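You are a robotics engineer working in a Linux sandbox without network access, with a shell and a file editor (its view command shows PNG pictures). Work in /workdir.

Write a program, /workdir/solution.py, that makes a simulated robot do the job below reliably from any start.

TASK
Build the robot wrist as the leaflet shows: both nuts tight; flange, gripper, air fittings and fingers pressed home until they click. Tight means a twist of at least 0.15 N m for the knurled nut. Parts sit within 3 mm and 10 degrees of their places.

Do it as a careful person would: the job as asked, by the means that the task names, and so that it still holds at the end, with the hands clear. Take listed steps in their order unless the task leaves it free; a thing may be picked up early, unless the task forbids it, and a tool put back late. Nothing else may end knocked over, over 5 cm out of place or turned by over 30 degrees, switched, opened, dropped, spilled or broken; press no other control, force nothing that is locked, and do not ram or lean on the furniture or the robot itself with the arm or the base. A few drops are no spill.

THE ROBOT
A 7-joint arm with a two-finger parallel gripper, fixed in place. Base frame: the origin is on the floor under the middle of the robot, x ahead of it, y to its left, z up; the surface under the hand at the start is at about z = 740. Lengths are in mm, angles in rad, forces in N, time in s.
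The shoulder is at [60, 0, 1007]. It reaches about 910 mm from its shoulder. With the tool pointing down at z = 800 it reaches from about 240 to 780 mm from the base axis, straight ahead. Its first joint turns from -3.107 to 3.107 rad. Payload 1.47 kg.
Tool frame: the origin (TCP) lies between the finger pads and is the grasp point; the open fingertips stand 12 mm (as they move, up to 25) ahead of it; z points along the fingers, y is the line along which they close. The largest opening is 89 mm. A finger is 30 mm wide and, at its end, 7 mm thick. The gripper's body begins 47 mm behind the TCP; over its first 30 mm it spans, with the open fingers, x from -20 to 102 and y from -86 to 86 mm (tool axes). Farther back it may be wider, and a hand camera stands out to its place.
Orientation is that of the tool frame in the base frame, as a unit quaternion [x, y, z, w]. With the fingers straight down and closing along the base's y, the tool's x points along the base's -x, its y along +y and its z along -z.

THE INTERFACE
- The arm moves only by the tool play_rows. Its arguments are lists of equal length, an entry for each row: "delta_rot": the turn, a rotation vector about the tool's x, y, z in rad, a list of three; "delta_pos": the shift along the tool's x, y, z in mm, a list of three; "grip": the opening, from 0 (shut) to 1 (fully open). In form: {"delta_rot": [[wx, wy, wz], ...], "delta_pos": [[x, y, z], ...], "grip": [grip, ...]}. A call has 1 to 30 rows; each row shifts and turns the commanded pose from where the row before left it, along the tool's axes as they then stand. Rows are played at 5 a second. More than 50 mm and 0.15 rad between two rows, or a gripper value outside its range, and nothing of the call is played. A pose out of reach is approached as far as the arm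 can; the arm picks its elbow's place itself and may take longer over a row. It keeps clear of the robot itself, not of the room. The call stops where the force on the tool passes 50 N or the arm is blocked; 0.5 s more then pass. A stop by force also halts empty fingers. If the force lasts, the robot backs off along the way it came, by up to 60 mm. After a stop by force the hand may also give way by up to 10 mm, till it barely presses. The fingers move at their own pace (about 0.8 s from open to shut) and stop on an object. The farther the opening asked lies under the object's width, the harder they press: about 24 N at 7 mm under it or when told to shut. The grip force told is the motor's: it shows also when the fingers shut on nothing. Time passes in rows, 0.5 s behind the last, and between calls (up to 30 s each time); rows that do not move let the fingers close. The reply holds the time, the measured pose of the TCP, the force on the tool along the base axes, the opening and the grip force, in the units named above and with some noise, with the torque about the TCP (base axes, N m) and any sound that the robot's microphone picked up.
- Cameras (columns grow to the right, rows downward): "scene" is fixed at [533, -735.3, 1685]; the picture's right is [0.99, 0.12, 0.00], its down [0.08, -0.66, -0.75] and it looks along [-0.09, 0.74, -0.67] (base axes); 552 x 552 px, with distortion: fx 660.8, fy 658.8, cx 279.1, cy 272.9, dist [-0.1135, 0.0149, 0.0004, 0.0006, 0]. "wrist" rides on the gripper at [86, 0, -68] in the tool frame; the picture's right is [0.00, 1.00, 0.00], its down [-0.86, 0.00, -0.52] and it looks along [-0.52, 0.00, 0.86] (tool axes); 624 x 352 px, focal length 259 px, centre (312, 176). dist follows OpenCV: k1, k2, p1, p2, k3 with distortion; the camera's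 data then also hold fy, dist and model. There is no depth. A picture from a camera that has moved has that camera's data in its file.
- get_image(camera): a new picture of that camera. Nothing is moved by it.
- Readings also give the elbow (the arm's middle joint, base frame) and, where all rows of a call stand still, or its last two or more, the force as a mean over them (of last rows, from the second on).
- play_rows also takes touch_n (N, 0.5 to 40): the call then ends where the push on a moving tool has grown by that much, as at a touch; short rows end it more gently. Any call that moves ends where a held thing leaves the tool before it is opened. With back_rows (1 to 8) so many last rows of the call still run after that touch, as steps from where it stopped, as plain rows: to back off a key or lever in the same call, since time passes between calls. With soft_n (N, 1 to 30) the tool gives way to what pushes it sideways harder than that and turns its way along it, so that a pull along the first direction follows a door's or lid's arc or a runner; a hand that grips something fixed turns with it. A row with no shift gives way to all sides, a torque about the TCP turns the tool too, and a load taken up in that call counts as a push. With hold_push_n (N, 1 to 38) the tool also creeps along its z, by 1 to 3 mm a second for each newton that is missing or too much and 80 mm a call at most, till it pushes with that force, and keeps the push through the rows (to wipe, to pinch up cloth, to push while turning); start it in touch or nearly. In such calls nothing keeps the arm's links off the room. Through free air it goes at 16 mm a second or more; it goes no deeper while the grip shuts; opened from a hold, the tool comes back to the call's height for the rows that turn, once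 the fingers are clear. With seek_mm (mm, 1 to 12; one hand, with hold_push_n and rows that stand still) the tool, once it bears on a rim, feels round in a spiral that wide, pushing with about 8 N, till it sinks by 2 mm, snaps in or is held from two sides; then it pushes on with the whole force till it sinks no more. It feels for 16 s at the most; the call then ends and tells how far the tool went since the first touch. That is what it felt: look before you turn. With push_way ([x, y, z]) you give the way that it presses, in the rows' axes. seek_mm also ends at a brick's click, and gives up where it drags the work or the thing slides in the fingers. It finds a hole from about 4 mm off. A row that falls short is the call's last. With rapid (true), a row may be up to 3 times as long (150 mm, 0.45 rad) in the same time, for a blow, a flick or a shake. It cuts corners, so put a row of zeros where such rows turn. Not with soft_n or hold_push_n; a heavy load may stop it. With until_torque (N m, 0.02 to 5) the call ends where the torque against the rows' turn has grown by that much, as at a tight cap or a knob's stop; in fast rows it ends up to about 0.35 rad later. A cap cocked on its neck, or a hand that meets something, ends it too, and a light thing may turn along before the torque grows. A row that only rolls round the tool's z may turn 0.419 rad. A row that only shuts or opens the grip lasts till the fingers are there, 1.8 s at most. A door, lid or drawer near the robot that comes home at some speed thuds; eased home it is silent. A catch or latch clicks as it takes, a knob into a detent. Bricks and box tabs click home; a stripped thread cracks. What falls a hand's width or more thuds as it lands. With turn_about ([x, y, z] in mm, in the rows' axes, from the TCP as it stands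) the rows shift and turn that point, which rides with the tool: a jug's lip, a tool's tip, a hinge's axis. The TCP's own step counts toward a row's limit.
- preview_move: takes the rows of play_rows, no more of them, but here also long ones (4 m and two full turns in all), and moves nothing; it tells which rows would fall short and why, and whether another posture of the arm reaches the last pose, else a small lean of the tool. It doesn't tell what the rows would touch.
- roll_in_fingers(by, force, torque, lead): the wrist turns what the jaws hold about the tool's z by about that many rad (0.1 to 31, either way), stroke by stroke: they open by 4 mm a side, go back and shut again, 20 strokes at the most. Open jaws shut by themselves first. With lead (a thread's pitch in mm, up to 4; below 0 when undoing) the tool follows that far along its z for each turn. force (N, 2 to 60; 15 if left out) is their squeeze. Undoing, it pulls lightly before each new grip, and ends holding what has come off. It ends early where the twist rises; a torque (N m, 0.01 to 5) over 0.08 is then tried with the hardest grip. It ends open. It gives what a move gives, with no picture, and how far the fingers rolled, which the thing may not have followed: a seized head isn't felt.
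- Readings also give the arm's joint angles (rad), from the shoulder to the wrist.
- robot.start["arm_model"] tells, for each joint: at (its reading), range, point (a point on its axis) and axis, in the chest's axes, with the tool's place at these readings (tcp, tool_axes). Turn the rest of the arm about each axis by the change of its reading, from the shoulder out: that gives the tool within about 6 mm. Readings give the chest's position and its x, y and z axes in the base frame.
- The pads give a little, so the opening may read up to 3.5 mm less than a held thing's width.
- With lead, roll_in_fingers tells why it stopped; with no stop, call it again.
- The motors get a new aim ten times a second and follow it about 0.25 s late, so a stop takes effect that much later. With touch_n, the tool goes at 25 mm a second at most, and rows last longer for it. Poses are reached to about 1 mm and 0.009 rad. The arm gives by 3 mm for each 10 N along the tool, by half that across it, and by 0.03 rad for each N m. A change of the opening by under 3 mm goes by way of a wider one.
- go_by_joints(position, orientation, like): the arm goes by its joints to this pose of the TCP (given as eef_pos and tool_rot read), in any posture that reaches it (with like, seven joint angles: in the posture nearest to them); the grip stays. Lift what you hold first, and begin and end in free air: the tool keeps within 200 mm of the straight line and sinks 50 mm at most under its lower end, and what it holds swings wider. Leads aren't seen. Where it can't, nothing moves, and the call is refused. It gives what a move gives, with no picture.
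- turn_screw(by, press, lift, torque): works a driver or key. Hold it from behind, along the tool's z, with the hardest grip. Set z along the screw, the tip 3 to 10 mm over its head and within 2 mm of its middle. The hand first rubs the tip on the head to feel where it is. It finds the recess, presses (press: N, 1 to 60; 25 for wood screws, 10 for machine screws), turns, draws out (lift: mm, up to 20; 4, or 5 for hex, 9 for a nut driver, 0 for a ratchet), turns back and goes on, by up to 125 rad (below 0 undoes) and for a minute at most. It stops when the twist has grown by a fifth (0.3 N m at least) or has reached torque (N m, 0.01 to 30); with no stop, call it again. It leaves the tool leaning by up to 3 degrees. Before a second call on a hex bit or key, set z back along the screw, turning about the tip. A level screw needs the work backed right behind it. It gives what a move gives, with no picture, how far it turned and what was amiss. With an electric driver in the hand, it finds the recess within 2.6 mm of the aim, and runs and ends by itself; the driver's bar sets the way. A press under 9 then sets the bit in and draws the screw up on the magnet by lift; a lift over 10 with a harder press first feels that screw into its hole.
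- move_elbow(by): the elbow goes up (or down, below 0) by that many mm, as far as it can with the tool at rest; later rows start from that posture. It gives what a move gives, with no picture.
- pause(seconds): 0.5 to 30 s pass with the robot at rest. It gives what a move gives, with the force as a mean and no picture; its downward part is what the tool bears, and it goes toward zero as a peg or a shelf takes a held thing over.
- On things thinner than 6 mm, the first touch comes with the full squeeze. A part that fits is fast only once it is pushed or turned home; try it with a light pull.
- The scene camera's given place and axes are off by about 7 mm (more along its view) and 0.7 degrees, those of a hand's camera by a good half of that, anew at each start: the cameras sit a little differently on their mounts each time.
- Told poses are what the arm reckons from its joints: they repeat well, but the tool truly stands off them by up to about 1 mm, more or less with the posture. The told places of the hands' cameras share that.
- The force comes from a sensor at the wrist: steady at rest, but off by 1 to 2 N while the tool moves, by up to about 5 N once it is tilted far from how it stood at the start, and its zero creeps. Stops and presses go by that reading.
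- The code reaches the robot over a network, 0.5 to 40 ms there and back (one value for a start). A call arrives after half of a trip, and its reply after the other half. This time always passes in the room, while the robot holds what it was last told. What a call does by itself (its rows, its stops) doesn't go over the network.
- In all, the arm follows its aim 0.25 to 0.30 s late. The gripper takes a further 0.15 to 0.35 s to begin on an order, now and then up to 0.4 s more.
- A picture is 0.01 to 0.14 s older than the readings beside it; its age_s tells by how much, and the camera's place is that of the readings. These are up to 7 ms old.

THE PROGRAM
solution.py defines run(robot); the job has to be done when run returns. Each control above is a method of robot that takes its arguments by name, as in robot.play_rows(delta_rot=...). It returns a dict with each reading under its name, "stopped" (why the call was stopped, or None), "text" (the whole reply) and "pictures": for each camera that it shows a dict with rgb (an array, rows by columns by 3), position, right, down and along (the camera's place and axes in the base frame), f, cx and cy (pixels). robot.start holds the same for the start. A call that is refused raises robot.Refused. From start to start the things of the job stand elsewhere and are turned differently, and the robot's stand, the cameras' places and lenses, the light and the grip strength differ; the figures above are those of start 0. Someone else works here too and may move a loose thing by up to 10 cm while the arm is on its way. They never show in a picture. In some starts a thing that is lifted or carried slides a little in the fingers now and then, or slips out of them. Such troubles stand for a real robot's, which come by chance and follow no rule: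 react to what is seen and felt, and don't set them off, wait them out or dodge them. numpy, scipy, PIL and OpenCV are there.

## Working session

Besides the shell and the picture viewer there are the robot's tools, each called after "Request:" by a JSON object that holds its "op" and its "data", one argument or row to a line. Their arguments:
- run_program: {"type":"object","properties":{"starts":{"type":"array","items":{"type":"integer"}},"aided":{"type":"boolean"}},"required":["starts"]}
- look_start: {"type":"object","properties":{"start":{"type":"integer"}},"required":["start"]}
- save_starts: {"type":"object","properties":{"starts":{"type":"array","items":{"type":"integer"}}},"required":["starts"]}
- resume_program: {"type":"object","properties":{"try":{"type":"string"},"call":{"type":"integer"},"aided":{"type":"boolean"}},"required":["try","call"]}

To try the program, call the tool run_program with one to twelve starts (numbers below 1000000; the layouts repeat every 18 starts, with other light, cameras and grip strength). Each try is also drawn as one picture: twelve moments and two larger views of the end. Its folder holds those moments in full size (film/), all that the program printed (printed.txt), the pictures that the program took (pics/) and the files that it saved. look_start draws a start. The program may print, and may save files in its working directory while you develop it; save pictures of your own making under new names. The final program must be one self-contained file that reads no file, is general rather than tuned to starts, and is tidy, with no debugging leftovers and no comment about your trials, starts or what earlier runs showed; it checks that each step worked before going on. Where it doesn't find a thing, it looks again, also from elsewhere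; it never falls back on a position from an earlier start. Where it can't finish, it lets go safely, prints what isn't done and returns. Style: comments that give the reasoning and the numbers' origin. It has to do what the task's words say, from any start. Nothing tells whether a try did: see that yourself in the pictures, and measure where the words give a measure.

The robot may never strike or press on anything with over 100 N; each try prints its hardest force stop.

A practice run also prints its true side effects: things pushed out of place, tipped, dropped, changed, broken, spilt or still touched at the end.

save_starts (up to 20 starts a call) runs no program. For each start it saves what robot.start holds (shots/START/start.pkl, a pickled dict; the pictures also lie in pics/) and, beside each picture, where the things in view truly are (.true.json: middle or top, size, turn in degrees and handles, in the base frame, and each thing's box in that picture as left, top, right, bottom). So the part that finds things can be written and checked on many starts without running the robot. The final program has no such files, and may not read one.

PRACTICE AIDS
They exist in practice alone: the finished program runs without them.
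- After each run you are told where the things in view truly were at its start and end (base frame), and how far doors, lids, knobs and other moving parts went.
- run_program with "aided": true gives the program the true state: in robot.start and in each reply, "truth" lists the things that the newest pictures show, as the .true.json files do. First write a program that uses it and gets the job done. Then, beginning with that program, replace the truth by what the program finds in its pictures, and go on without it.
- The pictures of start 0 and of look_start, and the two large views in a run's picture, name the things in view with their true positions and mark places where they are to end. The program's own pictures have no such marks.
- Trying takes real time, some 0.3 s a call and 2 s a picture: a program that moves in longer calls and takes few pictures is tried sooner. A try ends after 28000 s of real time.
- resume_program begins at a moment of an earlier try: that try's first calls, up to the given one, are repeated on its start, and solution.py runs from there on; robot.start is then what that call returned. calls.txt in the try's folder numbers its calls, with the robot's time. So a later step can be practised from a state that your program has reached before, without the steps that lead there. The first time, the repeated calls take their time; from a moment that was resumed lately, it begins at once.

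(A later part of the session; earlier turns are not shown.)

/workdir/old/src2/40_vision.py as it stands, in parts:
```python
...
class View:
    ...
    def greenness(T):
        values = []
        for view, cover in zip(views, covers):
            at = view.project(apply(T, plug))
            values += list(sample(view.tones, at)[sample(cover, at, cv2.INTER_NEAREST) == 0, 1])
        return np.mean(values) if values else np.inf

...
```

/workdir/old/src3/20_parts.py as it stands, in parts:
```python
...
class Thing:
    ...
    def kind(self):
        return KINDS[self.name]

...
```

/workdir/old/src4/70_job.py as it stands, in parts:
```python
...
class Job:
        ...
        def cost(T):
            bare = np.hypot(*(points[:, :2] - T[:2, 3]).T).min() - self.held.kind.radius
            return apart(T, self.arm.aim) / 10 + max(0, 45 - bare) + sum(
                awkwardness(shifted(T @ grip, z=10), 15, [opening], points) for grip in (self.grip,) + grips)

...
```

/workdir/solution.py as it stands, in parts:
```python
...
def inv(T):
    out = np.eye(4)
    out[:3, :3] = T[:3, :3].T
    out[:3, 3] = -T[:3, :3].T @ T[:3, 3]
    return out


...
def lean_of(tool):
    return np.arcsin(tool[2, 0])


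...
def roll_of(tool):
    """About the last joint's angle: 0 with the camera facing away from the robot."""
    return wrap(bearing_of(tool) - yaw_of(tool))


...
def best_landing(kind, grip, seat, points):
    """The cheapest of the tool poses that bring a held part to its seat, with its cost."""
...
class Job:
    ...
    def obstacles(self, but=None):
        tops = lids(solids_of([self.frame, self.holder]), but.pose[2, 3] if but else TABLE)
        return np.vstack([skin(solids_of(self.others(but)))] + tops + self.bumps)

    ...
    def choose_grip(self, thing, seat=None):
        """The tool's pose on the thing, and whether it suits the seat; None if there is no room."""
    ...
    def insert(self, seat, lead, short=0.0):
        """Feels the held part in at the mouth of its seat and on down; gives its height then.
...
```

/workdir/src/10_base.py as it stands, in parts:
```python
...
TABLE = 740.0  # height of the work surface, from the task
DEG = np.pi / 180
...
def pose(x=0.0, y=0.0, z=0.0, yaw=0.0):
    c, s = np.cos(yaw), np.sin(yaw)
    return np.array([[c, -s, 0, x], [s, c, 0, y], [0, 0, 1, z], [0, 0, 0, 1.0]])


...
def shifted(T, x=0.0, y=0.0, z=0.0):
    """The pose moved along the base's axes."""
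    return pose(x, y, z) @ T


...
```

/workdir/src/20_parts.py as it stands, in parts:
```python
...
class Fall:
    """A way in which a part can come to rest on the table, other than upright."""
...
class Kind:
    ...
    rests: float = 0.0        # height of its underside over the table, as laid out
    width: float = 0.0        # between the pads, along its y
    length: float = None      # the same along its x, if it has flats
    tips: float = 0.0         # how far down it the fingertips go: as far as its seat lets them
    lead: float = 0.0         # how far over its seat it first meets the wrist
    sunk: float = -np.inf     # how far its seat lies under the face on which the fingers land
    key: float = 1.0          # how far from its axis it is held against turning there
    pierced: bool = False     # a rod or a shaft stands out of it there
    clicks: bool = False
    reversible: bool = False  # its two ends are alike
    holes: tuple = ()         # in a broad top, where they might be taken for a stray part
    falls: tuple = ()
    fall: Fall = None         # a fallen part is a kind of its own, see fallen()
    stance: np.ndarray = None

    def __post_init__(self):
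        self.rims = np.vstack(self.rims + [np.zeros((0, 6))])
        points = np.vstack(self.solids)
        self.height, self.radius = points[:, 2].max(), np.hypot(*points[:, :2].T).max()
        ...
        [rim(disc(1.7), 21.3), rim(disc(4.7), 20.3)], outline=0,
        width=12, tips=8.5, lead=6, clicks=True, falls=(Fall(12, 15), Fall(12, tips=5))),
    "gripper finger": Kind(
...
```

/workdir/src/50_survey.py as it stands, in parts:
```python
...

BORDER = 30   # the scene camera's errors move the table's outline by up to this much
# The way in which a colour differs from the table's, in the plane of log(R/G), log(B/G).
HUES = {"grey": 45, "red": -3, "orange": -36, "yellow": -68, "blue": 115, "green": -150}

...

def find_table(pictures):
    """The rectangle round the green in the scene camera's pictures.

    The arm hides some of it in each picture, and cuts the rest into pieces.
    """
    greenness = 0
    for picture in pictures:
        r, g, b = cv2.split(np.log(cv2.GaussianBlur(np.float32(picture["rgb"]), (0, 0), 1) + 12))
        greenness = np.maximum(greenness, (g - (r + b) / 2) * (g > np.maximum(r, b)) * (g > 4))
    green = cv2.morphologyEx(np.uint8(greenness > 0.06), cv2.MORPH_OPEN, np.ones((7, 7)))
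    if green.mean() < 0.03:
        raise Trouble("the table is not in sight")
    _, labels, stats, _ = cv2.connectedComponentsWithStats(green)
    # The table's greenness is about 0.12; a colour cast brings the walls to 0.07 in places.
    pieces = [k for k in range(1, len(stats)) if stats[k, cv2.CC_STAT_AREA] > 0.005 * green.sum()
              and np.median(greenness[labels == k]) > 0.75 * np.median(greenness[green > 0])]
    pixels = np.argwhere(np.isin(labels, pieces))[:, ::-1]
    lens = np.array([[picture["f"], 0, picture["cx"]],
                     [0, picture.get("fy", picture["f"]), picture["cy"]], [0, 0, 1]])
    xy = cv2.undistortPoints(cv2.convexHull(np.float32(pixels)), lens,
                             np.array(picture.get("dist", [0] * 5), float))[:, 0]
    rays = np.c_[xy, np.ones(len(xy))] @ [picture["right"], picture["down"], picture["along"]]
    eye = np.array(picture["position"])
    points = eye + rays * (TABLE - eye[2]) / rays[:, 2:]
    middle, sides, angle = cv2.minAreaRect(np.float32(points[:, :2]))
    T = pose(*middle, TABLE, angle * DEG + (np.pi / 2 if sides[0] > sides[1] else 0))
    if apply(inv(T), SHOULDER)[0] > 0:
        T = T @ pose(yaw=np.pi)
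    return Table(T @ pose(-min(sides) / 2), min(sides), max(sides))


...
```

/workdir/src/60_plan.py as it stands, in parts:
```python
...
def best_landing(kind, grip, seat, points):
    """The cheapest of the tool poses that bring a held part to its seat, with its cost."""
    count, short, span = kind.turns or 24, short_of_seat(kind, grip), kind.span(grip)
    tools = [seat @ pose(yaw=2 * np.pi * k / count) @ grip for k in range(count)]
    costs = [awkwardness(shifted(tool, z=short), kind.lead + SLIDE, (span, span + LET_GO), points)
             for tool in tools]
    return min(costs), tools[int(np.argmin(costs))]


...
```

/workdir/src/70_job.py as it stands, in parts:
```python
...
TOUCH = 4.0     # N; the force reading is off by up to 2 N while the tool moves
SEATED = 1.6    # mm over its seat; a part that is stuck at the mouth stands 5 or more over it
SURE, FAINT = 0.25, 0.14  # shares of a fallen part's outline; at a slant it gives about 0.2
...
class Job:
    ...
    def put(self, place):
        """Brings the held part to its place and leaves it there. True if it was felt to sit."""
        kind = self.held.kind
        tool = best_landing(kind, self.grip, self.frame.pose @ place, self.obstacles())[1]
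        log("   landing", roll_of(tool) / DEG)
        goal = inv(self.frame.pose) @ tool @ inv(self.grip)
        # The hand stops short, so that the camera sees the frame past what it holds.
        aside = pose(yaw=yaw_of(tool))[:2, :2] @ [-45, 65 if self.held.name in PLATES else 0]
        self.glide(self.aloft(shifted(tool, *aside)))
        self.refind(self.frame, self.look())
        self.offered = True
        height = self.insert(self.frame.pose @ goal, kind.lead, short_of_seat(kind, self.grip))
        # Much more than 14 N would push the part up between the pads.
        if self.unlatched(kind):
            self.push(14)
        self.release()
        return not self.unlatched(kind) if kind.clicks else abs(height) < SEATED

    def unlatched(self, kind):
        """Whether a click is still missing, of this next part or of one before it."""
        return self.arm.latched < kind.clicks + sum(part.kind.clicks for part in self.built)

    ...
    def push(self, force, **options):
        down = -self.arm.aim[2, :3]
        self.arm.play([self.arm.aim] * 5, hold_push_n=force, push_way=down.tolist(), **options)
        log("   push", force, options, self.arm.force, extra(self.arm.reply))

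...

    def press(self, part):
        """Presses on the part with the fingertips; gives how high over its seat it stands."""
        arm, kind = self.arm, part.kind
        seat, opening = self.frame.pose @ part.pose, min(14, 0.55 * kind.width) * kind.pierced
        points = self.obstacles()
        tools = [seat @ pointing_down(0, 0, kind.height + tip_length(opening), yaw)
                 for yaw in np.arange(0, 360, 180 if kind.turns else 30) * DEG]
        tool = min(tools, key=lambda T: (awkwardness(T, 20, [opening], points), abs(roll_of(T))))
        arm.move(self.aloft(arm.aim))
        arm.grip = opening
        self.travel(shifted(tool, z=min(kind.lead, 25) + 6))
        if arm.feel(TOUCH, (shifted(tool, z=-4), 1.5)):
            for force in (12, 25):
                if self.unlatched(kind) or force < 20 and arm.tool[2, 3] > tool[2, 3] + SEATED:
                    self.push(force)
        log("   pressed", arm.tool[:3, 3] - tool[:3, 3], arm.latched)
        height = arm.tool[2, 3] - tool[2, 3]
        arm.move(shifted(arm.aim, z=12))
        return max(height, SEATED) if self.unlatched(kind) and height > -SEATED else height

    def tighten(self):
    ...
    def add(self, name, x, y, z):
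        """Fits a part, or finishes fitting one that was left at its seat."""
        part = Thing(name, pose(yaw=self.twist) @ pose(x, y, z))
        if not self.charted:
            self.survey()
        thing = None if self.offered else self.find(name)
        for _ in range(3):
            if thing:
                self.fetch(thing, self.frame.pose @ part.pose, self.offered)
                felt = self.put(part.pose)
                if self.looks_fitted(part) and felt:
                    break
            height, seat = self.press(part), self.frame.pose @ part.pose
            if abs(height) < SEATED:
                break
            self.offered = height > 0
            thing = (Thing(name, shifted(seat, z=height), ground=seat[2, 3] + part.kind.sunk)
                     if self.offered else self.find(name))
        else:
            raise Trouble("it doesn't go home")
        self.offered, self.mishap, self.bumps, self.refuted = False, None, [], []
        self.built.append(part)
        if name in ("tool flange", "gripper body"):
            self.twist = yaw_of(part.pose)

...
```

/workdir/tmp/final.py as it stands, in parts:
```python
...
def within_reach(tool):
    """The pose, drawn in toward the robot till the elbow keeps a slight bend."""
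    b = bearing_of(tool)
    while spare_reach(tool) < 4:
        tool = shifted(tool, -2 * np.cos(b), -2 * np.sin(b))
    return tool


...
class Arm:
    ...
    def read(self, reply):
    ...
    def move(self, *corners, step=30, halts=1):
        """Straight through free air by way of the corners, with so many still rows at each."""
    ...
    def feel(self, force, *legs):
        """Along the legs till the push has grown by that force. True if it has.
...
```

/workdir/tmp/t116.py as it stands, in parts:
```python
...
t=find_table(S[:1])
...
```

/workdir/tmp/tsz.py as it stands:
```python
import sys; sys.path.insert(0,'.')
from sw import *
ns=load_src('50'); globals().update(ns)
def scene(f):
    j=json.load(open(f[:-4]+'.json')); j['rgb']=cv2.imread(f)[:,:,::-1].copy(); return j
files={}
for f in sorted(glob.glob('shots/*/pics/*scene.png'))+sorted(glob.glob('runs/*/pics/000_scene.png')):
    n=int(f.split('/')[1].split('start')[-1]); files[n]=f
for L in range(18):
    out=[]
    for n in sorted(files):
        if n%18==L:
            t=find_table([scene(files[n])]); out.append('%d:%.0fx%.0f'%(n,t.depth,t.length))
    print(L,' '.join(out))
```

View /workdir/tmp/a.png

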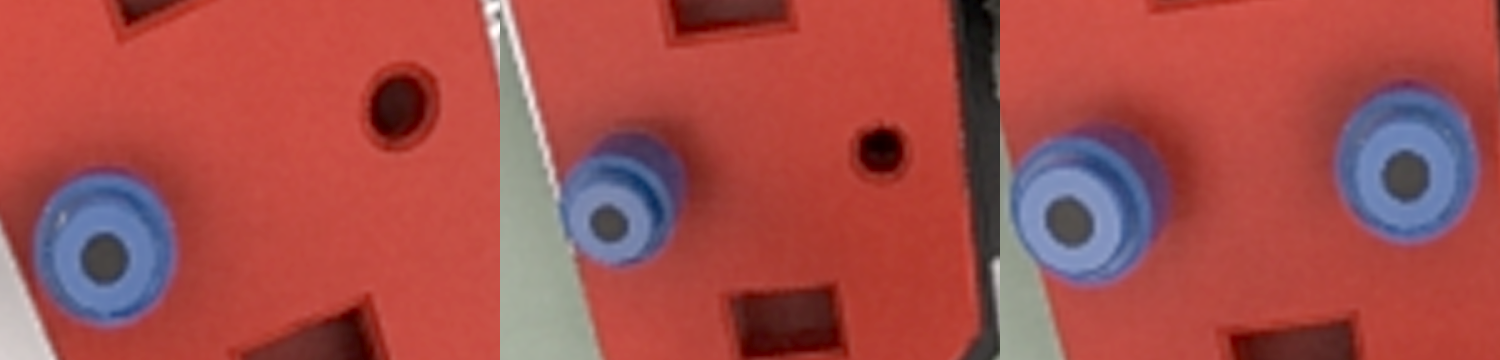

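```bash
cd /workdir && cp -r src old/src7 && python3 - <<'E'
def sub(f,a,b):
    s=open(f).read(); assert s.count(a)==1,(f,a,s.count(a)); open(f,'w').write(s.replace(a,b))
f='src/50_survey.py'
sub(f,'''BORDER = 30   # the scene camera's errors move the table's outline by up to this much
''','''BORDER = 30   # the scene camera's errors move the table's outline by up to this much
TABLE_AT_MOST = (800, 1330)  # its top measures 700 by 1200; that camera can add a twentieth
''')
sub(f,'''def find_table(pictures):
    """The rectangle round the green in the scene camera's pictures.

    The arm hides some of it in each picture, and cuts the rest into pieces.
    """''','''def footprint(picture, mask):
    """The outline of a patch in the scene camera's picture, if it lies at the table's height."""
    lens = np.array([[picture["f"], 0, picture["cx"]],
                     [0, picture.get("fy", picture["f"]), picture["cy"]], [0, 0, 1]])
    pixels = cv2.convexHull(np.float32(np.argwhere(mask)[:, ::-1]))
    xy = cv2.undistortPoints(pixels, lens, np.array(picture.get("dist", [0] * 5), float))[:, 0]
    rays = np.c_[xy, np.ones(len(xy))] @ [picture["right"], picture["down"], picture["along"]]
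    eye = np.array(picture["position"])
    return np.float32(eye + rays * (TABLE - eye[2]) / rays[:, 2:])[:, :2].copy()


def find_table(pictures):
    """The rectangle round the green in the scene camera's pictures.

    The arm hides some of it in each picture, and cuts the rest into pieces. A green piece
    that would make the table too large is something else in the room.
    """''')
s=open(f).read()
a=s.index("    _, labels, stats, _ = cv2.connectedComponentsWithStats(green)")
b=s.index("    T = pose(*middle, TABLE, angle * DEG")
s=s[:a]+'''    _, labels, stats, _ = cv2.connectedComponentsWithStats(green)
    areas = stats[:, cv2.CC_STAT_AREA]
    # The table's greenness is about 0.12; a colour cast brings the walls to 0.07 in places.
    pieces = [footprint(pictures[-1], labels == k) for k in 1 + np.argsort(-areas[1:])
              if areas[k] > 0.005 * green.sum()
              and np.median(greenness[labels == k]) > 0.75 * np.median(greenness[green > 0])]
    points = pieces[0]
    for piece in pieces[1:]:
        if all(np.sort(cv2.minAreaRect(np.vstack([points, piece]))[1]) < TABLE_AT_MOST):
            points = np.vstack([points, piece])
    middle, sides, angle = cv2.minAreaRect(points)
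'''+s[b:]
open(f,'w').write(s)

f='src/20_parts.py'
sub(f,'''    clicks: bool = False
''','''    clicks: bool = False
    crowded: bool = False     # its twin stands close by there, along y
''')
sub(f,'''        width=12, tips=8.5, lead=6, clicks=True, falls=(Fall(12, 15), Fall(12, tips=5))),''',
'''        width=12, tips=8.5, lead=6, clicks=True, crowded=True,
        falls=(Fall(12, 15), Fall(12, tips=5))),''')
f='src/60_plan.py'
sub(f,'''    """The cheapest of the tool poses that bring a held part to its seat, with its cost."""''',
'''    """The cheapest of the tool poses that bring a held part to its seat, with its cost.

    The fingers had better not open toward a near twin: a push from the side undoes a catch.
    """''')
sub(f,'''             for tool in tools]
    return min(costs)''','''             + 10 * kind.crowded * abs(tool[:3, 1] @ seat[:3, 1]) for tool in tools]
    return min(costs)''')
f='src/70_job.py'
sub(f,'''SEATED = 1.6 ''','''FIRM = 14.0     # N for a catch; much more pushes a part up between the pads, or tips the gripper
SEATED = 1.6 ''')
sub(f,'''        # Much more than 14 N would push the part up between the pads.
        if self.unlatched(kind):
            self.push(14)''','''        if self.unlatched(kind):
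            self.push(FIRM)''')
sub(f,'''    def press(self, part):
        """Presses on the part with the fingertips; gives how high over its seat it stands."""''',
'''    def press(self, part, firmly=False):
        """Touches the part with the fingertips, and presses it if it stands high or if told to.

        Gives how high over its seat it stands then.
        """''')
sub(f,'''        if arm.feel(TOUCH, (shifted(tool, z=-4), 1.5)):
            for force in (12, 25):
                if self.unlatched(kind) or force < 20 and arm.tool[2, 3] > tool[2, 3] + SEATED:
                    self.push(force)
''','''        if arm.feel(TOUCH, (shifted(tool, z=-4), 1.5)) and (firmly or arm.tool[2, 3] > tool[2, 3] + SEATED):
            self.push(FIRM)
''')
sub(f,'''        arm.move(shifted(arm.aim, z=12))
        return max(height, SEATED) if self.unlatched(kind) and height > -SEATED else height
''','''        arm.move(within_reach(shifted(arm.aim, z=20)))  # undoing a push takes about 1 mm for each N
        return height

    def all_latched(self, part):
        """Whether all catches hold. One that doesn't may be the twin's, so that is pressed again."""
        for other in self.built:
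            if other.name == part.name and self.unlatched(part.kind):
                self.press(other, firmly=True)
        return not self.unlatched(part.kind)
''')
sub(f,'''            height, seat = self.press(part), self.frame.pose @ part.pose
            if abs(height) < SEATED:
                break
            self.offered = height > 0
''','''            height, seat = self.press(part, self.unlatched(part.kind)), self.frame.pose @ part.pose
            if abs(height) < SEATED and self.all_latched(part):
                break
            self.offered = height > -SEATED
''')
E
python3 tmp/tsz.py | tr '\n' ' ' | tr ' ' '\n' | grep : | awk -F'[:x]' '{n++; if($2<680||$2>760||$3<1170||$3>1270) printf "%s ",$0} END {print "of",n}'; sed -n 130,150p src/60_plan.py; grep -n "best_landing" src/*.py
```

```text
2:711x1122 110:707x1129 116:691x1110 of 73
            at_seat = 0 if seat is None else None
            for yaw in yaws if plain < best[0] and not (aside and size) else ():
                grip = shifted(grip_on(thing, yaw, *slant), z=up) @ pose(aside)
                span = kind.span(grip)
                cost = plain + 8 * (abs(span - kind.width) > 2)
                cost += awkwardness(thing.pose @ grip, 15, (span, span + GAPES[-1]), points)
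                if cost < best[0]:
                    if seat is not None and (kind.turns or at_seat is None):
                        at_seat = best_landing(kind, grip, seat, points)[0]
                    best = min(best, (cost + at_seat, grip), key=lambda pair: pair[0])
    return best[1]


def righting_grip(kind):
    """The tool's pose in a lying part's axes from which a quarter turn stands it up.

    The hand comes from the part's top end, leaning by 60 degrees: any more and the wrist
    meets the table, any less and the camera does after the turn.
    """
    corner = pointing_down(apply(kind.stance, [0, 0, kind.fall.pinch])[0], 0, kind.tips + 1, np.pi, 60 * DEG)
    return corner @ pose(15, 0, -tip_length(kind.width))
src/60_plan.py:99:def best_landing(kind, grip, seat, points):
src/60_plan.py:138:                        at_seat = best_landing(kind, grip, seat, points)[0]
src/70_job.py:523:        tool = best_landing(kind, self.grip, self.frame.pose @ place, self.obstacles())[1]
src/70_job.py:648:                self.come_down(best_landing(nut.kind, grip, thing.pose, self.obstacles())[1],
```

```bash
cd /workdir && cat > tmp/tl.py <<'E'
import sys; sys.path.insert(0,'.')
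from sw import *
ns={}; exec('\n'.join(open(f).read() for f in sorted(glob.glob('/workdir/src/*.py'))+['dev_tail.py']),ns); globals().update(ns)
ns['_LOG'][0]='tmp/tp.log'
import time
for f in sorted(glob.glob('runs/03[0-6]*/state16.pkl')+glob.glob('runs/02[7-9]*/state16.pkl')):
    try: job,k=ns['_load'](types.SimpleNamespace(Refused=Exception,start=None),f)
    except Exception as e: print(f,'skip',e); continue
    th=[t for t in job.loose if t.name=='air fitting']
    if not th: continue
    th=th[0]; seat=job.frame.pose@pose(yaw=job.twist)@pose(0,-14,135)
    t0=time.time(); tool,suits=job.choose_grip(th,seat)
    c,T=best_landing(th.kind,inv(th.pose)@tool,seat,job.obstacles())
    print(f[5:-12],suits,'lean %.0f'%(lean_of(tool)/DEG),'cost %.1f'%c,'roll %.0f'%(roll_of(T)/DEG),'along %.2f'%abs(T[:3,1]@seat[:3,1]),'%.1fs'%(time.time()-t0))
E
python3 tmp/tl.py; python3 tmp/t116.py 2>&1 | grep -E "large|leaflet <|^[0-9] <"; python3 mkfinal.py; python3 -m py_compile solution.py; python3 -m pyflakes solution.py 2>/dev/null; diff old/final_v2.py solution.py | grep -c '^[<>]'
```

```text
027_start32 True lean 0 cost 13.8 roll -14 along 0.00 0.1s
027_start33 True lean 0 cost 14.6 roll 16 along 0.08 0.2s
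027_start34 True lean 16 cost 14.5 roll -5 along 0.11 0.2s
027_start35 True lean 0 cost 14.6 roll 21 along 0.08 0.2s
027_start36 True lean 0 cost 14.0 roll -30 along 0.01 0.2s
027_start37 True lean 0 cost 14.5 roll -38 along 0.07 0.3s
027_start38 True lean 0 cost 15.5 roll 80 along 0.11 0.2s
027_start39 True lean 0 cost 14.5 roll 58 along 0.05 0.2s
027_start40 True lean 0 cost 15.0 roll -7 along 0.12 0.2s
027_start42 True lean 0 cost 14.7 roll -1 along 0.09 0.2s
027_start45 True lean 0 cost 13.8 roll -15 along 0.00 0.3s
032_start43 True lean 0 cost 14.5 roll 10 along 0.08 0.2s
032_start44 True lean 0 cost 14.9 roll -86 along 0.04 0.2s
032_start46 True lean 0 cost 15.3 roll 50 along 0.13 0.2s
036_start118 True lean 0 cost 15.3 roll 51 along 0.14 0.2s
   leaflet <629.62 495.93 740.00 | 0.0 0.0 46.9> 0.89
   large frame <527.08 311.18 740.00 | -0.0 -0.0 -145.1> 0.98
1 <289.93 159.56 740.00 | 0.0 0.0 43.9> 689.8448486328125 1110.44140625
2 <289.75 159.39 740.00 | 0.0 0.0 43.9> 690.1011962890625 1110.44140625
8 <288.31 159.64 740.00 | 0.0 0.0 43.8> 690.1818237304688 1111.216064453125
unused def run
2095 lines; longest 110 over 110: 0
78
```

```bash
cd /workdir && cp solution.py old/final_v3.py && md5sum solution.py
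```

```text
dece5cf322ff906fbedfd98a212376d2  solution.py
```

Request:
{"op": "run_program", "data": {
  "starts": [125,126,127,128,129,130,131,132,133,134,135,136]
}}

```text
start 125: the program ran to its end; ended at 1098 s after 402 calls; force stops 0; side effects: none; picture: runs/037_start125/film.png
truly, at the start (base frame, mm): wrist frame middle [342.0, 233.0, 796.0], turned -66.0 degrees; stepper motor middle [194.0, 318.0, 765.0], turned 120.0 degrees; driver board middle [309.0, 542.0, 765.0], turned -47.0 degrees; long spacer middle [413.0, 557.0, 759.0], turned 0.0 degrees; short spacer middle [163.0, 422.0, 752.0], turned -168.0 degrees; long spacer middle [372.0, 414.0, 759.0], turned 125.0 degrees; short spacer middle [160.0, 361.0, 752.0], turned 31.0 degrees; motor plate middle [638.0, 192.0, 755.0], turned -83.0 degrees; bearing plate middle [717.0, 201.0, 756.0], turned -83.0 degrees; shaft coupling middle [506.0, 164.0, 752.0], turned -155.0 degrees; output shaft middle [85.0, 370.0, 759.0], turned -76.0 degrees; ball bearing middle [354.0, 499.0, 763.0], turned -47.0 degrees; knurled nut middle [496.0, 65.0, 747.0], turned 92.0 degrees; knurled nut middle [606.0, 16.0, 747.0], turned -131.0 degrees; tool flange middle [435.0, 89.0, 749.0], turned -109.0 degrees; gripper finger middle [463.0, 370.0, 761.0], turned 41.0 degrees
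truly, at the end (base frame, mm): wrist frame middle [342.0, 233.0, 796.0], turned -66.0 degrees; driver board middle [304.0, 216.0, 781.0], turned -66.0 degrees; motor plate middle [342.0, 233.0, 801.0], turned -66.0 degrees; bearing plate middle [342.0, 233.0, 832.0], turned -66.0 degrees; knurled nut middle [361.0, 191.0, 842.0], turned 98.0 degrees; knurled nut middle [323.0, 275.0, 842.0], turned -94.0 degrees; gripper body middle [342.0, 233.0, 867.0], turned -65.0 degrees; gripper finger middle [350.0, 216.0, 895.0], turned 115.0 degrees; air fitting middle [329.0, 227.0, 886.0], turned 47.0 degrees; gripper finger middle [334.0, 251.0, 895.0], turned -66.0 degrees; air fitting middle [355.0, 239.0, 886.0], turned 66.0 degrees
The wrist is built.

start 126: the program ran to its end; ended at 1243 s after 426 calls; force stops 0; side effects: none; picture: runs/037_start126/film.png
truly, at the start (base frame, mm): wrist frame middle [440.0, 162.0, 796.0], turned 145.0 degrees; stepper motor middle [506.0, 291.0, 765.0], turned 115.0 degrees; driver board middle [326.0, 527.0, 765.0], turned -45.0 degrees; long spacer middle [475.0, 464.0, 759.0], turned -118.0 degrees; long spacer middle [181.0, 633.0, 759.0], turned -113.0 degrees; short spacer middle [605.0, 362.0, 752.0], turned -126.0 degrees; motor plate middle [639.0, 109.0, 755.0], turned -44.0 degrees; bearing plate middle [695.0, 167.0, 756.0], turned -44.0 degrees; shaft coupling middle [617.0, 321.0, 752.0], turned -38.0 degrees; output shaft middle [390.0, 629.0, 759.0], turned -24.0 degrees; ball bearing middle [373.0, 486.0, 763.0], turned -45.0 degrees; knurled nut middle [575.0, 23.0, 747.0], turned -81.0 degrees; knurled nut middle [586.0, -85.0, 747.0], turned 57.0 degrees; tool flange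 middle [583.0, 236.0, 749.0], turned 39.0 degrees; gripper body middle [123.0, 347.0, 755.0], turned 160.0 degrees; gripper finger middle [281.0, 322.0, 761.0], turned -129.0 degrees
truly, at the end (base frame, mm): wrist frame middle [440.0, 160.0, 796.0], turned 144.0 degrees; stepper motor middle [437.0, 157.0, 785.0], turned 144.0 degrees; motor plate middle [439.0, 160.0, 801.0], turned -36.0 degrees; bearing plate middle [439.0, 160.0, 832.0], turned -36.0 degrees; knurled nut middle [402.0, 187.0, 842.0], turned -74.0 degrees; knurled nut middle [477.0, 133.0, 842.0], turned 63.0 degrees; gripper body middle [440.0, 160.0, 867.0], turned -37.0 degrees; gripper finger middle [425.0, 172.0, 895.0], turned 144.0 degrees; air fitting middle [448.0, 171.0, 886.0], turned 0.0 degrees; gripper finger middle [455.0, 149.0, 895.0], turned 144.0 degrees; air fitting middle [431.0, 149.0, 886.0], turned 16.0 degrees; plate rest middle [667.0, 138.0, 746.0], turned -44.0 degrees; wrist parts holder middle [306.0, 509.0, 752.0], turned -48.0 degrees
The wrist is built.

start 127: the program ran to its end; ended at 1139 s after 411 calls; force stops 0; side effects: none; picture: runs/037_start127/film.png
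truly, at the start (base frame, mm): wrist frame middle [479.0, 206.0, 796.0], turned -24.0 degrees; stepper motor middle [158.0, 526.0, 765.0], turned -141.0 degrees; driver board middle [371.0, 465.0, 765.0], turned -47.0 degrees; long spacer middle [332.0, 257.0, 759.0], turned 153.0 degrees; short spacer middle [124.0, 465.0, 752.0], turned -93.0 degrees; long spacer middle [195.0, 333.0, 759.0], turned 177.0 degrees; short spacer middle [247.0, 272.0, 752.0], turned -60.0 degrees; motor plate middle [655.0, 79.0, 755.0], turned -36.0 degrees; bearing plate middle [702.0, 144.0, 756.0], turned -36.0 degrees; shaft coupling middle [301.0, 195.0, 752.0], turned 121.0 degrees; output shaft middle [200.0, 408.0, 759.0], turned 24.0 degrees; ball bearing middle [416.0, 423.0, 763.0], turned -47.0 degrees; knurled nut middle [736.0, 32.0, 747.0], turned -48.0 degrees; knurled nut middle [490.0, -11.0, 747.0], turned 34.0 degrees; tool flange middle [736.0, -176.0, 749.0], turned 34.0 degrees; gripper body middle [500.0, 567.0, 755.0], turned -109.0 degrees
truly, at the end (base frame, mm): wrist frame middle [479.0, 206.0, 796.0], turned -24.0 degrees; stepper motor middle [480.0, 209.0, 785.0], turned -24.0 degrees; driver board middle [462.0, 169.0, 781.0], turned -24.0 degrees; long spacer middle [436.0, 225.0, 779.0], turned 100.0 degrees; short spacer middle [436.0, 225.0, 816.0], turned -146.0 degrees; motor plate middle [479.0, 206.0, 801.0], turned -24.0 degrees; bearing plate middle [479.0, 206.0, 832.0], turned -24.0 degrees; knurled nut middle [436.0, 225.0, 842.0], turned -33.0 degrees; tool flange middle [479.0, 206.0, 851.0], turned -23.0 degrees; gripper body middle [479.0, 206.0, 867.0], turned 156.0 degrees; gripper finger middle [462.0, 214.0, 895.0],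 turned 157.0 degrees; air fitting middle [474.0, 193.0, 886.0], turned -127.0 degrees; gripper finger middle [497.0, 199.0, 895.0], turned -24.0 degrees; air fitting middle [485.0, 219.0, 886.0], turned 146.0 degrees; wrist parts holder middle [350.0, 446.0, 752.0], turned -47.0 degrees; plate rest middle [678.0, 111.0, 746.0], turned -36.0 degrees
The wrist is built.

start 128: the program ran to its end; ended at 1155 s after 404 calls; force stops 0; side effects: none; picture: runs/037_start128/film.png
truly, at the start (base frame, mm): wrist frame middle [506.0, 338.0, 796.0], turned 39.0 degrees; stepper motor middle [240.0, 227.0, 766.0], turned 163.0 degrees; driver board middle [407.0, 514.0, 765.0], turned -56.0 degrees; long spacer middle [156.0, 323.0, 759.0], turned -30.0 degrees; short spacer middle [292.0, 388.0, 752.0], turned -84.0 degrees; long spacer middle [189.0, 288.0, 759.0], turned -163.0 degrees; short spacer middle [244.0, 447.0, 752.0], turned 56.0 degrees; motor plate middle [637.0, 59.0, 755.0], turned -46.0 degrees; bearing plate middle [694.0, 115.0, 756.0], turned -46.0 degrees; shaft coupling middle [405.0, 265.0, 752.0], turned 156.0 degrees; output shaft middle [108.0, 424.0, 759.0], turned 151.0 degrees; ball bearing middle [445.0, 464.0, 763.0], turned -56.0 degrees; knurled nut middle [513.0, 168.0, 747.0], turned 18.0 degrees; knurled nut middle [828.0, 148.0, 747.0], turned -160.0 degrees; tool flange middle [402.0, 181.0, 749.0], turned -126.0 degrees; gripper body middle [161.0, 465.0, 755.0], turned 130.0 degrees
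truly, at the end (base frame, mm): wrist frame middle [505.0, 337.0, 796.0], turned 39.0 degrees; bearing plate middle [505.0, 337.0, 832.0], turned 39.0 degrees; knurled nut middle [540.0, 366.0, 842.0], turned 28.0 degrees; gripper body middle [505.0, 337.0, 867.0], turned 40.0 degrees; gripper finger middle [520.0, 349.0, 895.0], turned 39.0 degrees; wrist parts holder middle [384.0, 498.0, 752.0], turned -56.0 degrees; plate rest middle [666.0, 87.0, 746.0], turned -46.0 degrees
The wrist is built.

start 129: the program ran to its end; ended at 1128 s after 400 calls; force stops 0; side effects: none; picture: runs/037_start129/film.png
truly, at the start (base frame, mm): wrist frame middle [655.0, 222.0, 796.0], turned -122.0 degrees; stepper motor middle [193.0, 472.0, 765.0], turned -112.0 degrees; driver board middle [473.0, 432.0, 765.0], turned -55.0 degrees; long spacer middle [548.0, 618.0, 759.0], turned 5.0 degrees; short spacer middle [445.0, 184.0, 752.0], turned -153.0 degrees; long spacer middle [293.0, 359.0, 759.0], turned -121.0 degrees; short spacer middle [318.0, 517.0, 752.0], turned 60.0 degrees; motor plate middle [737.0, 59.0, 755.0], turned -65.0 degrees; bearing plate middle [810.0, 93.0, 756.0], turned -65.0 degrees; shaft coupling middle [418.0, 211.0, 752.0], turned -146.0 degrees; output shaft middle [616.0, 417.0, 759.0], turned 108.0 degrees; ball bearing middle [512.0, 383.0, 763.0], turned -55.0 degrees; knurled nut middle [839.0, -43.0, 747.0], turned 161.0 degrees; knurled nut middle [732.0, -48.0, 747.0], turned -161.0 degrees; tool flange middle [627.0, -37.0, 749.0], turned 18.0 degrees; gripper body middle [448.0, 254.0, 755.0], turned -42.0 degrees
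truly, at the end (base frame, mm): wrist frame middle [654.0, 222.0, 796.0], turned -122.0 degrees; stepper motor middle [658.0, 220.0, 785.0], turned -122.0 degrees; driver board middle [620.0, 244.0, 781.0], turned -122.0 degrees; long spacer middle [679.0, 261.0, 779.0], turned 3.0 degrees; short spacer middle [679.0, 261.0, 816.0], turned 159.0 degrees; long spacer middle [630.0, 183.0, 779.0], turned -123.0 degrees; short spacer middle [630.0, 183.0, 816.0], turned 13.0 degrees; motor plate middle [655.0, 222.0, 801.0], turned 58.0 degrees; bearing plate middle [655.0, 222.0, 832.0], turned 58.0 degrees; shaft coupling middle [655.0, 222.0, 812.0], turned -124.0 degrees; knurled nut middle [679.0, 261.0, 842.0], turned 170.0 degrees; knurled nut middle [630.0, 183.0, 842.0], turned -155.0 degrees; tool flange middle [655.0, 222.0, 851.0], turned 56.0 degrees; gripper body middle [655.0, 222.0, 867.0], turned 55.0 degrees; gripper finger middle [666.0, 237.0, 895.0], turned 55.0 degrees; air fitting middle [666.0, 214.0, 886.0], turned -134.0 degrees
The wrist is built.

start 130: the program ran to its end; ended at 1362 s after 562 calls; force stops 0; side effects: none; picture: runs/037_start130/film.png
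truly, at the start (base frame, mm): wrist frame middle [472.0, 436.0, 796.0], turned -29.0 degrees; stepper motor middle [157.0, 575.0, 765.0], turned 114.0 degrees; driver board middle [315.0, 622.0, 765.0], turned -39.0 degrees; long spacer middle [263.0, 313.0, 759.0], turned 168.0 degrees; short spacer middle [366.0, 278.0, 752.0], turned -83.0 degrees; long spacer middle [418.0, 628.0, 759.0], turned 113.0 degrees; short spacer middle [189.0, 701.0, 752.0], turned 154.0 degrees; motor plate middle [565.0, 224.0, 755.0], turned -50.0 degrees; bearing plate middle [627.0, 274.0, 756.0], turned -50.0 degrees; shaft coupling middle [478.0, 168.0, 752.0], turned -135.0 degrees; output shaft middle [84.0, 753.0, 759.0], turned 151.0 degrees; ball bearing middle [365.0, 586.0, 763.0], turned -39.0 degrees; knurled nut middle [433.0, 287.0, 747.0], turned 165.0 degrees; knurled nut middle [696.0, 63.0, 747.0], turned -82.0 degrees; tool flange middle [550.0, 112.0, 749.0], turned 85.0 degrees; gripper body middle [297.0, 377.0, 755.0], turned -124.0 degrees
truly, at the end (base frame, mm): wrist frame middle [471.0, 436.0, 796.0], turned -29.0 degrees; stepper motor middle [473.0, 439.0, 785.0], turned -29.0 degrees; driver board middle [451.0, 400.0, 781.0], turned -29.0 degrees; motor plate middle [472.0, 436.0, 801.0], turned -29.0 degrees; bearing plate middle [472.0, 436.0, 832.0], turned -29.0 degrees; knurled nut middle [431.0, 458.0, 842.0], turned 162.0 degrees; knurled nut middle [512.0, 414.0, 842.0], turned -62.0 degrees; gripper body middle [472.0, 436.0, 867.0], turned 151.0 degrees; gripper finger middle [455.0, 445.0, 895.0], turned 153.0 degrees; air fitting middle [479.0, 448.0, 886.0], turned -157.0 degrees; gripper finger middle [489.0, 427.0, 895.0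], turned -31.0 degrees; air fitting middle [465.0, 424.0, 886.0], turned -146.0 degrees; wrist parts holder middle [297.0, 601.0, 752.0], turned -40.0 degrees; plate rest middle [596.0, 249.0, 746.0], turned -50.0 degrees; wrist leaflet middle [721.0, 565.0, 873.0], turned -57.0 degrees
ball bearing: the arm stopped on its way: stopped in row 10: the held thing left the tool; the commanded pose is now the measured one
gripper body: the arm stopped on its way: stopped in row 7: the held thing left the tool; the commanded pose is now the measured one
The wrist is built.

start 131: the program ran to its end; ended at 1070 s after 335 calls; force stops 0; side effects: none; picture: runs/037_start131/film.png
truly, at the start (base frame, mm): wrist frame middle [360.0, 236.0, 796.0], turned 0.0 degrees; stepper motor middle [186.0, 302.0, 765.0], turned 149.0 degrees; driver board middle [315.0, 535.0, 765.0], turned -46.0 degrees; long spacer middle [194.0, 400.0, 759.0], turned 146.0 degrees; short spacer middle [220.0, 653.0, 752.0], turned 17.0 degrees; long spacer middle [175.0, 484.0, 759.0], turned 31.0 degrees; short spacer middle [270.0, 339.0, 752.0], turned -74.0 degrees; motor plate middle [657.0, 141.0, 755.0], turned -45.0 degrees; bearing plate middle [714.0, 197.0, 756.0], turned -45.0 degrees; shaft coupling middle [498.0, 412.0, 752.0], turned -142.0 degrees; output shaft middle [409.0, 612.0, 759.0], turned 120.0 degrees; ball bearing middle [361.0, 493.0, 763.0], turned -46.0 degrees; knurled nut middle [771.0, 75.0, 747.0], turned -125.0 degrees; knurled nut middle [510.0, 37.0, 747.0], turned 60.0 degrees; tool flange middle [439.0, 118.0, 749.0], turned -43.0 degrees; gripper body middle [88.0, 423.0, 755.0], turned 126.0 degrees
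truly, at the end (base frame, mm): wrist frame middle [358.0, 236.0, 796.0], turned 0.0 degrees; stepper motor middle [358.0, 239.0, 785.0], turned 0.0 degrees; driver board middle [358.0, 195.0, 781.0], turned 0.0 degrees; long spacer middle [312.0, 236.0, 779.0], turned 85.0 degrees; short spacer middle [404.0, 236.0, 816.0], turned -28.0 degrees; long spacer middle [405.0, 235.0, 779.0], turned -29.0 degrees; short spacer middle [312.0, 236.0, 816.0], turned -119.0 degrees; motor plate middle [359.0, 236.0, 801.0], turned 0.0 degrees; bearing plate middle [359.0, 236.0, 832.0], turned 0.0 degrees; shaft coupling middle [358.0, 236.0, 812.0], turned -178.0 degrees; output shaft middle [358.0, 236.0, 832.0], turned -176.0 degrees; ball bearing middle [358.0, 236.0, 835.0], turned 3.0 degrees; knurled nut middle [312.0, 236.0, 842.0], turned -99.0 degrees; knurled nut middle [404.0, 235.0, 842.0], turned 73.0 degrees; tool flange middle [439.0, 118.0, 749.0], turned -43.0 degrees; gripper body middle [88.0, 423.0, 755.0], turned 126.0 degrees
knurled nut: the arm stopped on its way: stopped in row 2: the arm was blocked (forearm on the robot's body); the commanded pose is now the measured one
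knurled nut: the arm stopped on its way: stopped in row 1: the arm was blocked (forearm on the robot's body); the commanded pose is now the measured one
knurled nut: the arm stopped on its way: it fell short
knurled nut: the arm stopped on its way: it fell short
knurled nut: the arm stopped on its way: it fell short
knurled nut: the arm stopped on its way: it fell short
knurled nut: the arm stopped on its way: it fell short
knurled nut: the arm stopped on its way: it fell short
Stopped: the knurled nut could not be fitted. Not done: knurled nut, tool flange, gripper body, air fitting, air fitting, gripper finger, gripper finger.
The hand could not be taken clear: the arm stopped on its way: it fell short.

start 132: the program ran to its end; ended at 1901 s after 1070 calls; force stops 0; side effects: none; picture: runs/037_start132/film.png
truly, at the start (base frame, mm): wrist frame middle [521.0, 388.0, 796.0], turned -44.0 degrees; stepper motor middle [415.0, 505.0, 765.0], turned 89.0 degrees; driver board middle [288.0, 677.0, 765.0], turned -43.0 degrees; long spacer middle [322.0, 275.0, 759.0], turned -54.0 degrees; short spacer middle [408.0, 626.0, 752.0], turned 40.0 degrees; long spacer middle [341.0, 447.0, 759.0], turned 139.0 degrees; short spacer middle [250.0, 410.0, 752.0], turned -146.0 degrees; motor plate middle [616.0, 212.0, 755.0], turned -32.0 degrees; bearing plate middle [659.0, 280.0, 756.0], turned -32.0 degrees; shaft coupling middle [351.0, 564.0, 752.0], turned 125.0 degrees; output shaft middle [543.0, 521.0, 759.0], turned 144.0 degrees; ball bearing middle [336.0, 637.0, 763.0], turned -43.0 degrees; knurled nut middle [449.0, 289.0, 747.0], turned -33.0 degrees; knurled nut middle [697.0, 152.0, 747.0], turned -71.0 degrees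; tool flange middle [384.0, 263.0, 749.0], turned 130.0 degrees; gripper body middle [180.0, 533.0, 755.0], turned -128.0 degrees
truly, at the end (base frame, mm): wrist frame middle [521.0, 388.0, 796.0], turned -44.0 degrees; driver board middle [493.0, 359.0, 781.0], turned -44.0 degrees; motor plate middle [521.0, 388.0, 801.0], turned -43.0 degrees; bearing plate middle [522.0, 388.0, 832.0], turned -44.0 degrees; output shaft middle [522.0, 388.0, 832.0], turned 136.0 degrees; ball bearing middle [522.0, 388.0, 835.0], turned -70.0 degrees; knurled nut middle [555.0, 357.0, 855.0], turned -85.0 degrees; tool flange middle [384.0, 263.0, 749.0], turned 130.0 degrees; gripper body middle [180.0, 533.0, 755.0], turned -128.0 degrees; gripper finger middle [81.0, 680.0, 761.0], turned -90.0 degrees; air fitting middle [105.0, 491.0, 750.0], turned 40.0 degrees; gripper finger middle [434.0, 763.0, 761.0], turned -72.0 degrees; air fitting middle [117.0, 556.0, 750.0], turned -105.0 degrees; plate rest middle [638.0, 246.0, 746.0], turned -32.0 degrees; wrist leaflet middle [660.0, 604.0, 873.0], turned -43.0 degrees
short spacer: it doesn't stand where it stood
knurled nut: the arm stopped on its way: stopped in row 10: the held thing left the tool; the commanded pose is now the measured one
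knurled nut: it doesn't go home
knurled nut: no grip on it suits its seat
knurled nut: no grip on it suits its seat
knurled nut: it doesn't go home
knurled nut: no grip on it suits its seat
knurled nut: no grip on it suits its seat
knurled nut: it doesn't go home
Stopped: the knurled nut could not be fitted. Not done: knurled nut, knurled nut, tool flange, gripper body, air fitting, air fitting, gripper finger, gripper finger.

start 133: the program ran to its end; ended at 1230 s after 465 calls; force stops 0; side effects: none; picture: runs/037_start133/film.png
truly, at the start (base frame, mm): wrist frame middle [531.0, 464.0, 796.0], turned -55.0 degrees; stepper motor middle [327.0, 317.0, 765.0], turned 43.0 degrees; driver board middle [338.0, 654.0, 765.0], turned -48.0 degrees; long spacer middle [175.0, 638.0, 759.0], turned 157.0 degrees; short spacer middle [197.0, 488.0, 752.0], turned 66.0 degrees; long spacer middle [274.0, 448.0, 759.0], turned -105.0 degrees; short spacer middle [175.0, 771.0, 752.0], turned 176.0 degrees; motor plate middle [547.0, 257.0, 755.0], turned -53.0 degrees; bearing plate middle [611.0, 306.0, 756.0], turned -53.0 degrees; shaft coupling middle [306.0, 399.0, 752.0], turned 48.0 degrees; output shaft middle [259.0, 513.0, 759.0], turned -132.0 degrees; ball bearing middle [382.0, 610.0, 763.0], turned -48.0 degrees; knurled nut middle [413.0, 279.0, 747.0], turned 137.0 degrees; knurled nut middle [581.0, 162.0, 747.0], turned 55.0 degrees; tool flange middle [493.0, 182.0, 749.0], turned 85.0 degrees; gripper body middle [127.0, 566.0, 755.0], turned -27.0 degrees
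truly, at the end (base frame, mm): wrist frame middle [531.0, 464.0, 796.0], turned -55.0 degrees; stepper motor middle [533.0, 466.0, 785.0], turned -55.0 degrees; driver board middle [497.0, 440.0, 781.0], turned -55.0 degrees; long spacer middle [557.0, 426.0, 779.0], turned -168.0 degrees; short spacer middle [557.0, 426.0, 816.0], turned 124.0 degrees; motor plate middle [531.0, 464.0, 801.0], turned 125.0 degrees; bearing plate middle [531.0, 464.0, 832.0], turned 124.0 degrees; knurled nut middle [557.0, 426.0, 842.0], turned 126.0 degrees; knurled nut middle [505.0, 502.0, 842.0], turned 59.0 degrees; tool flange middle [531.0, 464.0, 851.0], turned 124.0 degrees; gripper body middle [531.0, 464.0, 867.0], turned -56.0 degrees; gripper finger middle [542.0, 448.0, 895.0], turned -55.0 degrees; air fitting middle [542.0, 472.0, 886.0], turned 151.0 degrees; gripper finger middle [520.0, 480.0, 895.0], turned -56.0 degrees; air fitting middle [519.0, 456.0, 886.0], turned -31.0 degrees; plate rest middle [579.0, 282.0, 746.0], turned -53.0 degrees
short spacer: the fingers shut to 0.0 mm
The wrist is built.

start 134: the program ran to its end; ended at 1111 s after 408 calls; force stops 0; side effects: none; picture: runs/037_start134/film.png
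truly, at the start (base frame, mm): wrist frame middle [524.0, 314.0, 796.0], turned 36.0 degrees; stepper motor middle [254.0, 318.0, 765.0], turned 139.0 degrees; driver board middle [471.0, 550.0, 765.0], turned -57.0 degrees; long spacer middle [492.0, 176.0, 759.0], turned -14.0 degrees; short spacer middle [320.0, 331.0, 752.0], turned 72.0 degrees; long spacer middle [313.0, 525.0, 759.0], turned 104.0 degrees; short spacer middle [598.0, 457.0, 752.0], turned -173.0 degrees; motor plate middle [698.0, 178.0, 755.0], turned -66.0 degrees; bearing plate middle [771.0, 210.0, 756.0], turned -66.0 degrees; shaft coupling middle [666.0, 55.0, 752.0], turned -93.0 degrees; output shaft middle [368.0, 204.0, 759.0], turned 6.0 degrees; ball bearing middle [508.0, 500.0, 763.0], turned -57.0 degrees; knurled nut middle [527.0, 141.0, 747.0], turned 126.0 degrees; knurled nut middle [497.0, 95.0, 747.0], turned 17.0 degrees; tool flange middle [382.0, 270.0, 749.0], turned -23.0 degrees; gripper body middle [192.0, 385.0, 755.0], turned 100.0 degrees
truly, at the end (base frame, mm): wrist frame middle [524.0, 313.0, 796.0], turned 36.0 degrees; driver board middle [548.0, 279.0, 781.0], turned 36.0 degrees; motor plate middle [524.0, 313.0, 801.0], turned 36.0 degrees; bearing plate middle [524.0, 313.0, 832.0], turned 35.0 degrees; knurled nut middle [487.0, 286.0, 842.0], turned 129.0 degrees; knurled nut middle [561.0, 340.0, 842.0], turned 12.0 degrees; gripper body middle [525.0, 313.0, 867.0], turned 30.0 degrees; gripper finger middle [508.0, 304.0, 895.0], turned 31.0 degrees; air fitting middle [532.0, 301.0, 886.0], turned 89.0 degrees; gripper finger middle [541.0, 323.0, 895.0], turned 31.0 degrees; air fitting middle [518.0, 325.0, 886.0], turned 172.0 degrees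; wrist parts holder middle [449.0, 533.0, 752.0], turned -54.0 degrees; plate rest middle [734.0, 194.0, 746.0], turned -66.0 degrees
The wrist is built.

start 135: the program ran to its end; ended at 1179 s after 452 calls; force stops 0; side effects: none; picture: runs/037_start135/film.png
truly, at the start (base frame, mm): wrist frame middle [492.0, 225.0, 796.0], turned -46.0 degrees; stepper motor middle [303.0, 239.0, 765.0], turned -176.0 degrees; driver board middle [344.0, 490.0, 765.0], turned -57.0 degrees; long spacer middle [421.0, 145.0, 759.0], turned -118.0 degrees; short spacer middle [105.0, 553.0, 752.0], turned -154.0 degrees; long spacer middle [396.0, 641.0, 759.0], turned -138.0 degrees; short spacer middle [347.0, 311.0, 752.0], turned -20.0 degrees; motor plate middle [603.0, 40.0, 755.0], turned -49.0 degrees; bearing plate middle [663.0, 93.0, 756.0], turned -49.0 degrees; shaft coupling middle [278.0, 376.0, 752.0], turned 35.0 degrees; output shaft middle [433.0, 497.0, 759.0], turned -110.0 degrees; ball bearing middle [381.0, 440.0, 763.0], turned -57.0 degrees; knurled nut middle [452.0, 107.0, 747.0], turned 6.0 degrees; knurled nut middle [805.0, 83.0, 747.0], turned -20.0 degrees; tool flange middle [666.0, 247.0, 749.0], turned -26.0 degrees; gripper body middle [146.0, 461.0, 755.0], turned 33.0 degrees
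truly, at the end (base frame, mm): wrist frame middle [492.0, 224.0, 796.0], turned -47.0 degrees; driver board middle [462.0, 196.0, 781.0], turned -47.0 degrees; motor plate middle [491.0, 224.0, 801.0], turned -47.0 degrees; bearing plate middle [492.0, 224.0, 832.0], turned -47.0 degrees; knurled nut middle [460.0, 258.0, 842.0], turned -2.0 degrees; knurled nut middle [523.0, 191.0, 842.0], turned -16.0 degrees; gripper body middle [492.0, 225.0, 867.0], turned -47.0 degrees; gripper finger middle [479.0, 239.0, 895.0], turned -47.0 degrees; air fitting middle [502.0, 234.0, 886.0], turned -104.0 degrees; gripper finger middle [505.0, 211.0, 895.0], turned -47.0 degrees; air fitting middle [482.0, 215.0, 886.0], turned 68.0 degrees; wrist parts holder middle [321.0, 474.0, 752.0], turned -58.0 degrees; plate rest middle [633.0, 67.0, 746.0], turned -49.0 degrees; wrist leaflet middle [687.0, 488.0, 873.0], turned -41.0 degrees
knurled nut: the fingers shut to 0.0 mm
The wrist is built.

start 136: the program ran to its end; ended at 1107 s after 406 calls; force stops 0; side effects: none; picture: runs/037_start136/film.png
truly, at the start (base frame, mm): wrist frame middle [613.0, 194.0, 796.0], turned 50.0 degrees; stepper motor middle [500.0, 244.0, 765.0], turned 36.0 degrees; driver board middle [443.0, 489.0, 765.0], turned -38.0 degrees; long spacer middle [479.0, 615.0, 759.0], turned 6.0 degrees; short spacer middle [592.0, 334.0, 752.0], turned -86.0 degrees; long spacer middle [400.0, 281.0, 759.0], turned 68.0 degrees; short spacer middle [150.0, 404.0, 752.0], turned 58.0 degrees; motor plate middle [687.0, -9.0, 755.0], turned -35.0 degrees; bearing plate middle [733.0, 56.0, 756.0], turned -35.0 degrees; shaft coupling middle [489.0, 346.0,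 752.0], turned -27.0 degrees; output shaft middle [226.0, 487.0, 759.0], turned -43.0 degrees; ball bearing middle [494.0, 454.0, 763.0], turned -38.0 degrees; knurled nut middle [487.0, 89.0, 747.0], turned -139.0 degrees; knurled nut middle [772.0, -114.0, 747.0], turned 4.0 degrees; tool flange middle [606.0, -51.0, 749.0], turned 70.0 degrees; gripper body middle [356.0, 357.0, 755.0], turned -149.0 degrees
truly, at the end (base frame, mm): wrist frame middle [613.0, 193.0, 796.0], turned 50.0 degrees; stepper motor middle [610.0, 196.0, 785.0], turned 50.0 degrees; motor plate middle [613.0, 193.0, 801.0], turned 50.0 degrees; bearing plate middle [613.0, 194.0, 832.0], turned 50.0 degrees; knurled nut middle [642.0, 229.0, 842.0], turned -129.0 degrees; knurled nut middle [583.0, 158.0, 842.0], turned 25.0 degrees; gripper body middle [613.0, 194.0, 867.0], turned -130.0 degrees; gripper finger middle [626.0, 208.0, 895.0], turned 50.0 degrees; plate rest middle [710.0, 24.0, 746.0], turned -35.0 degrees; wrist parts holder middle [426.0, 466.0, 752.0], turned -36.0 degrees
The wrist is built.
```

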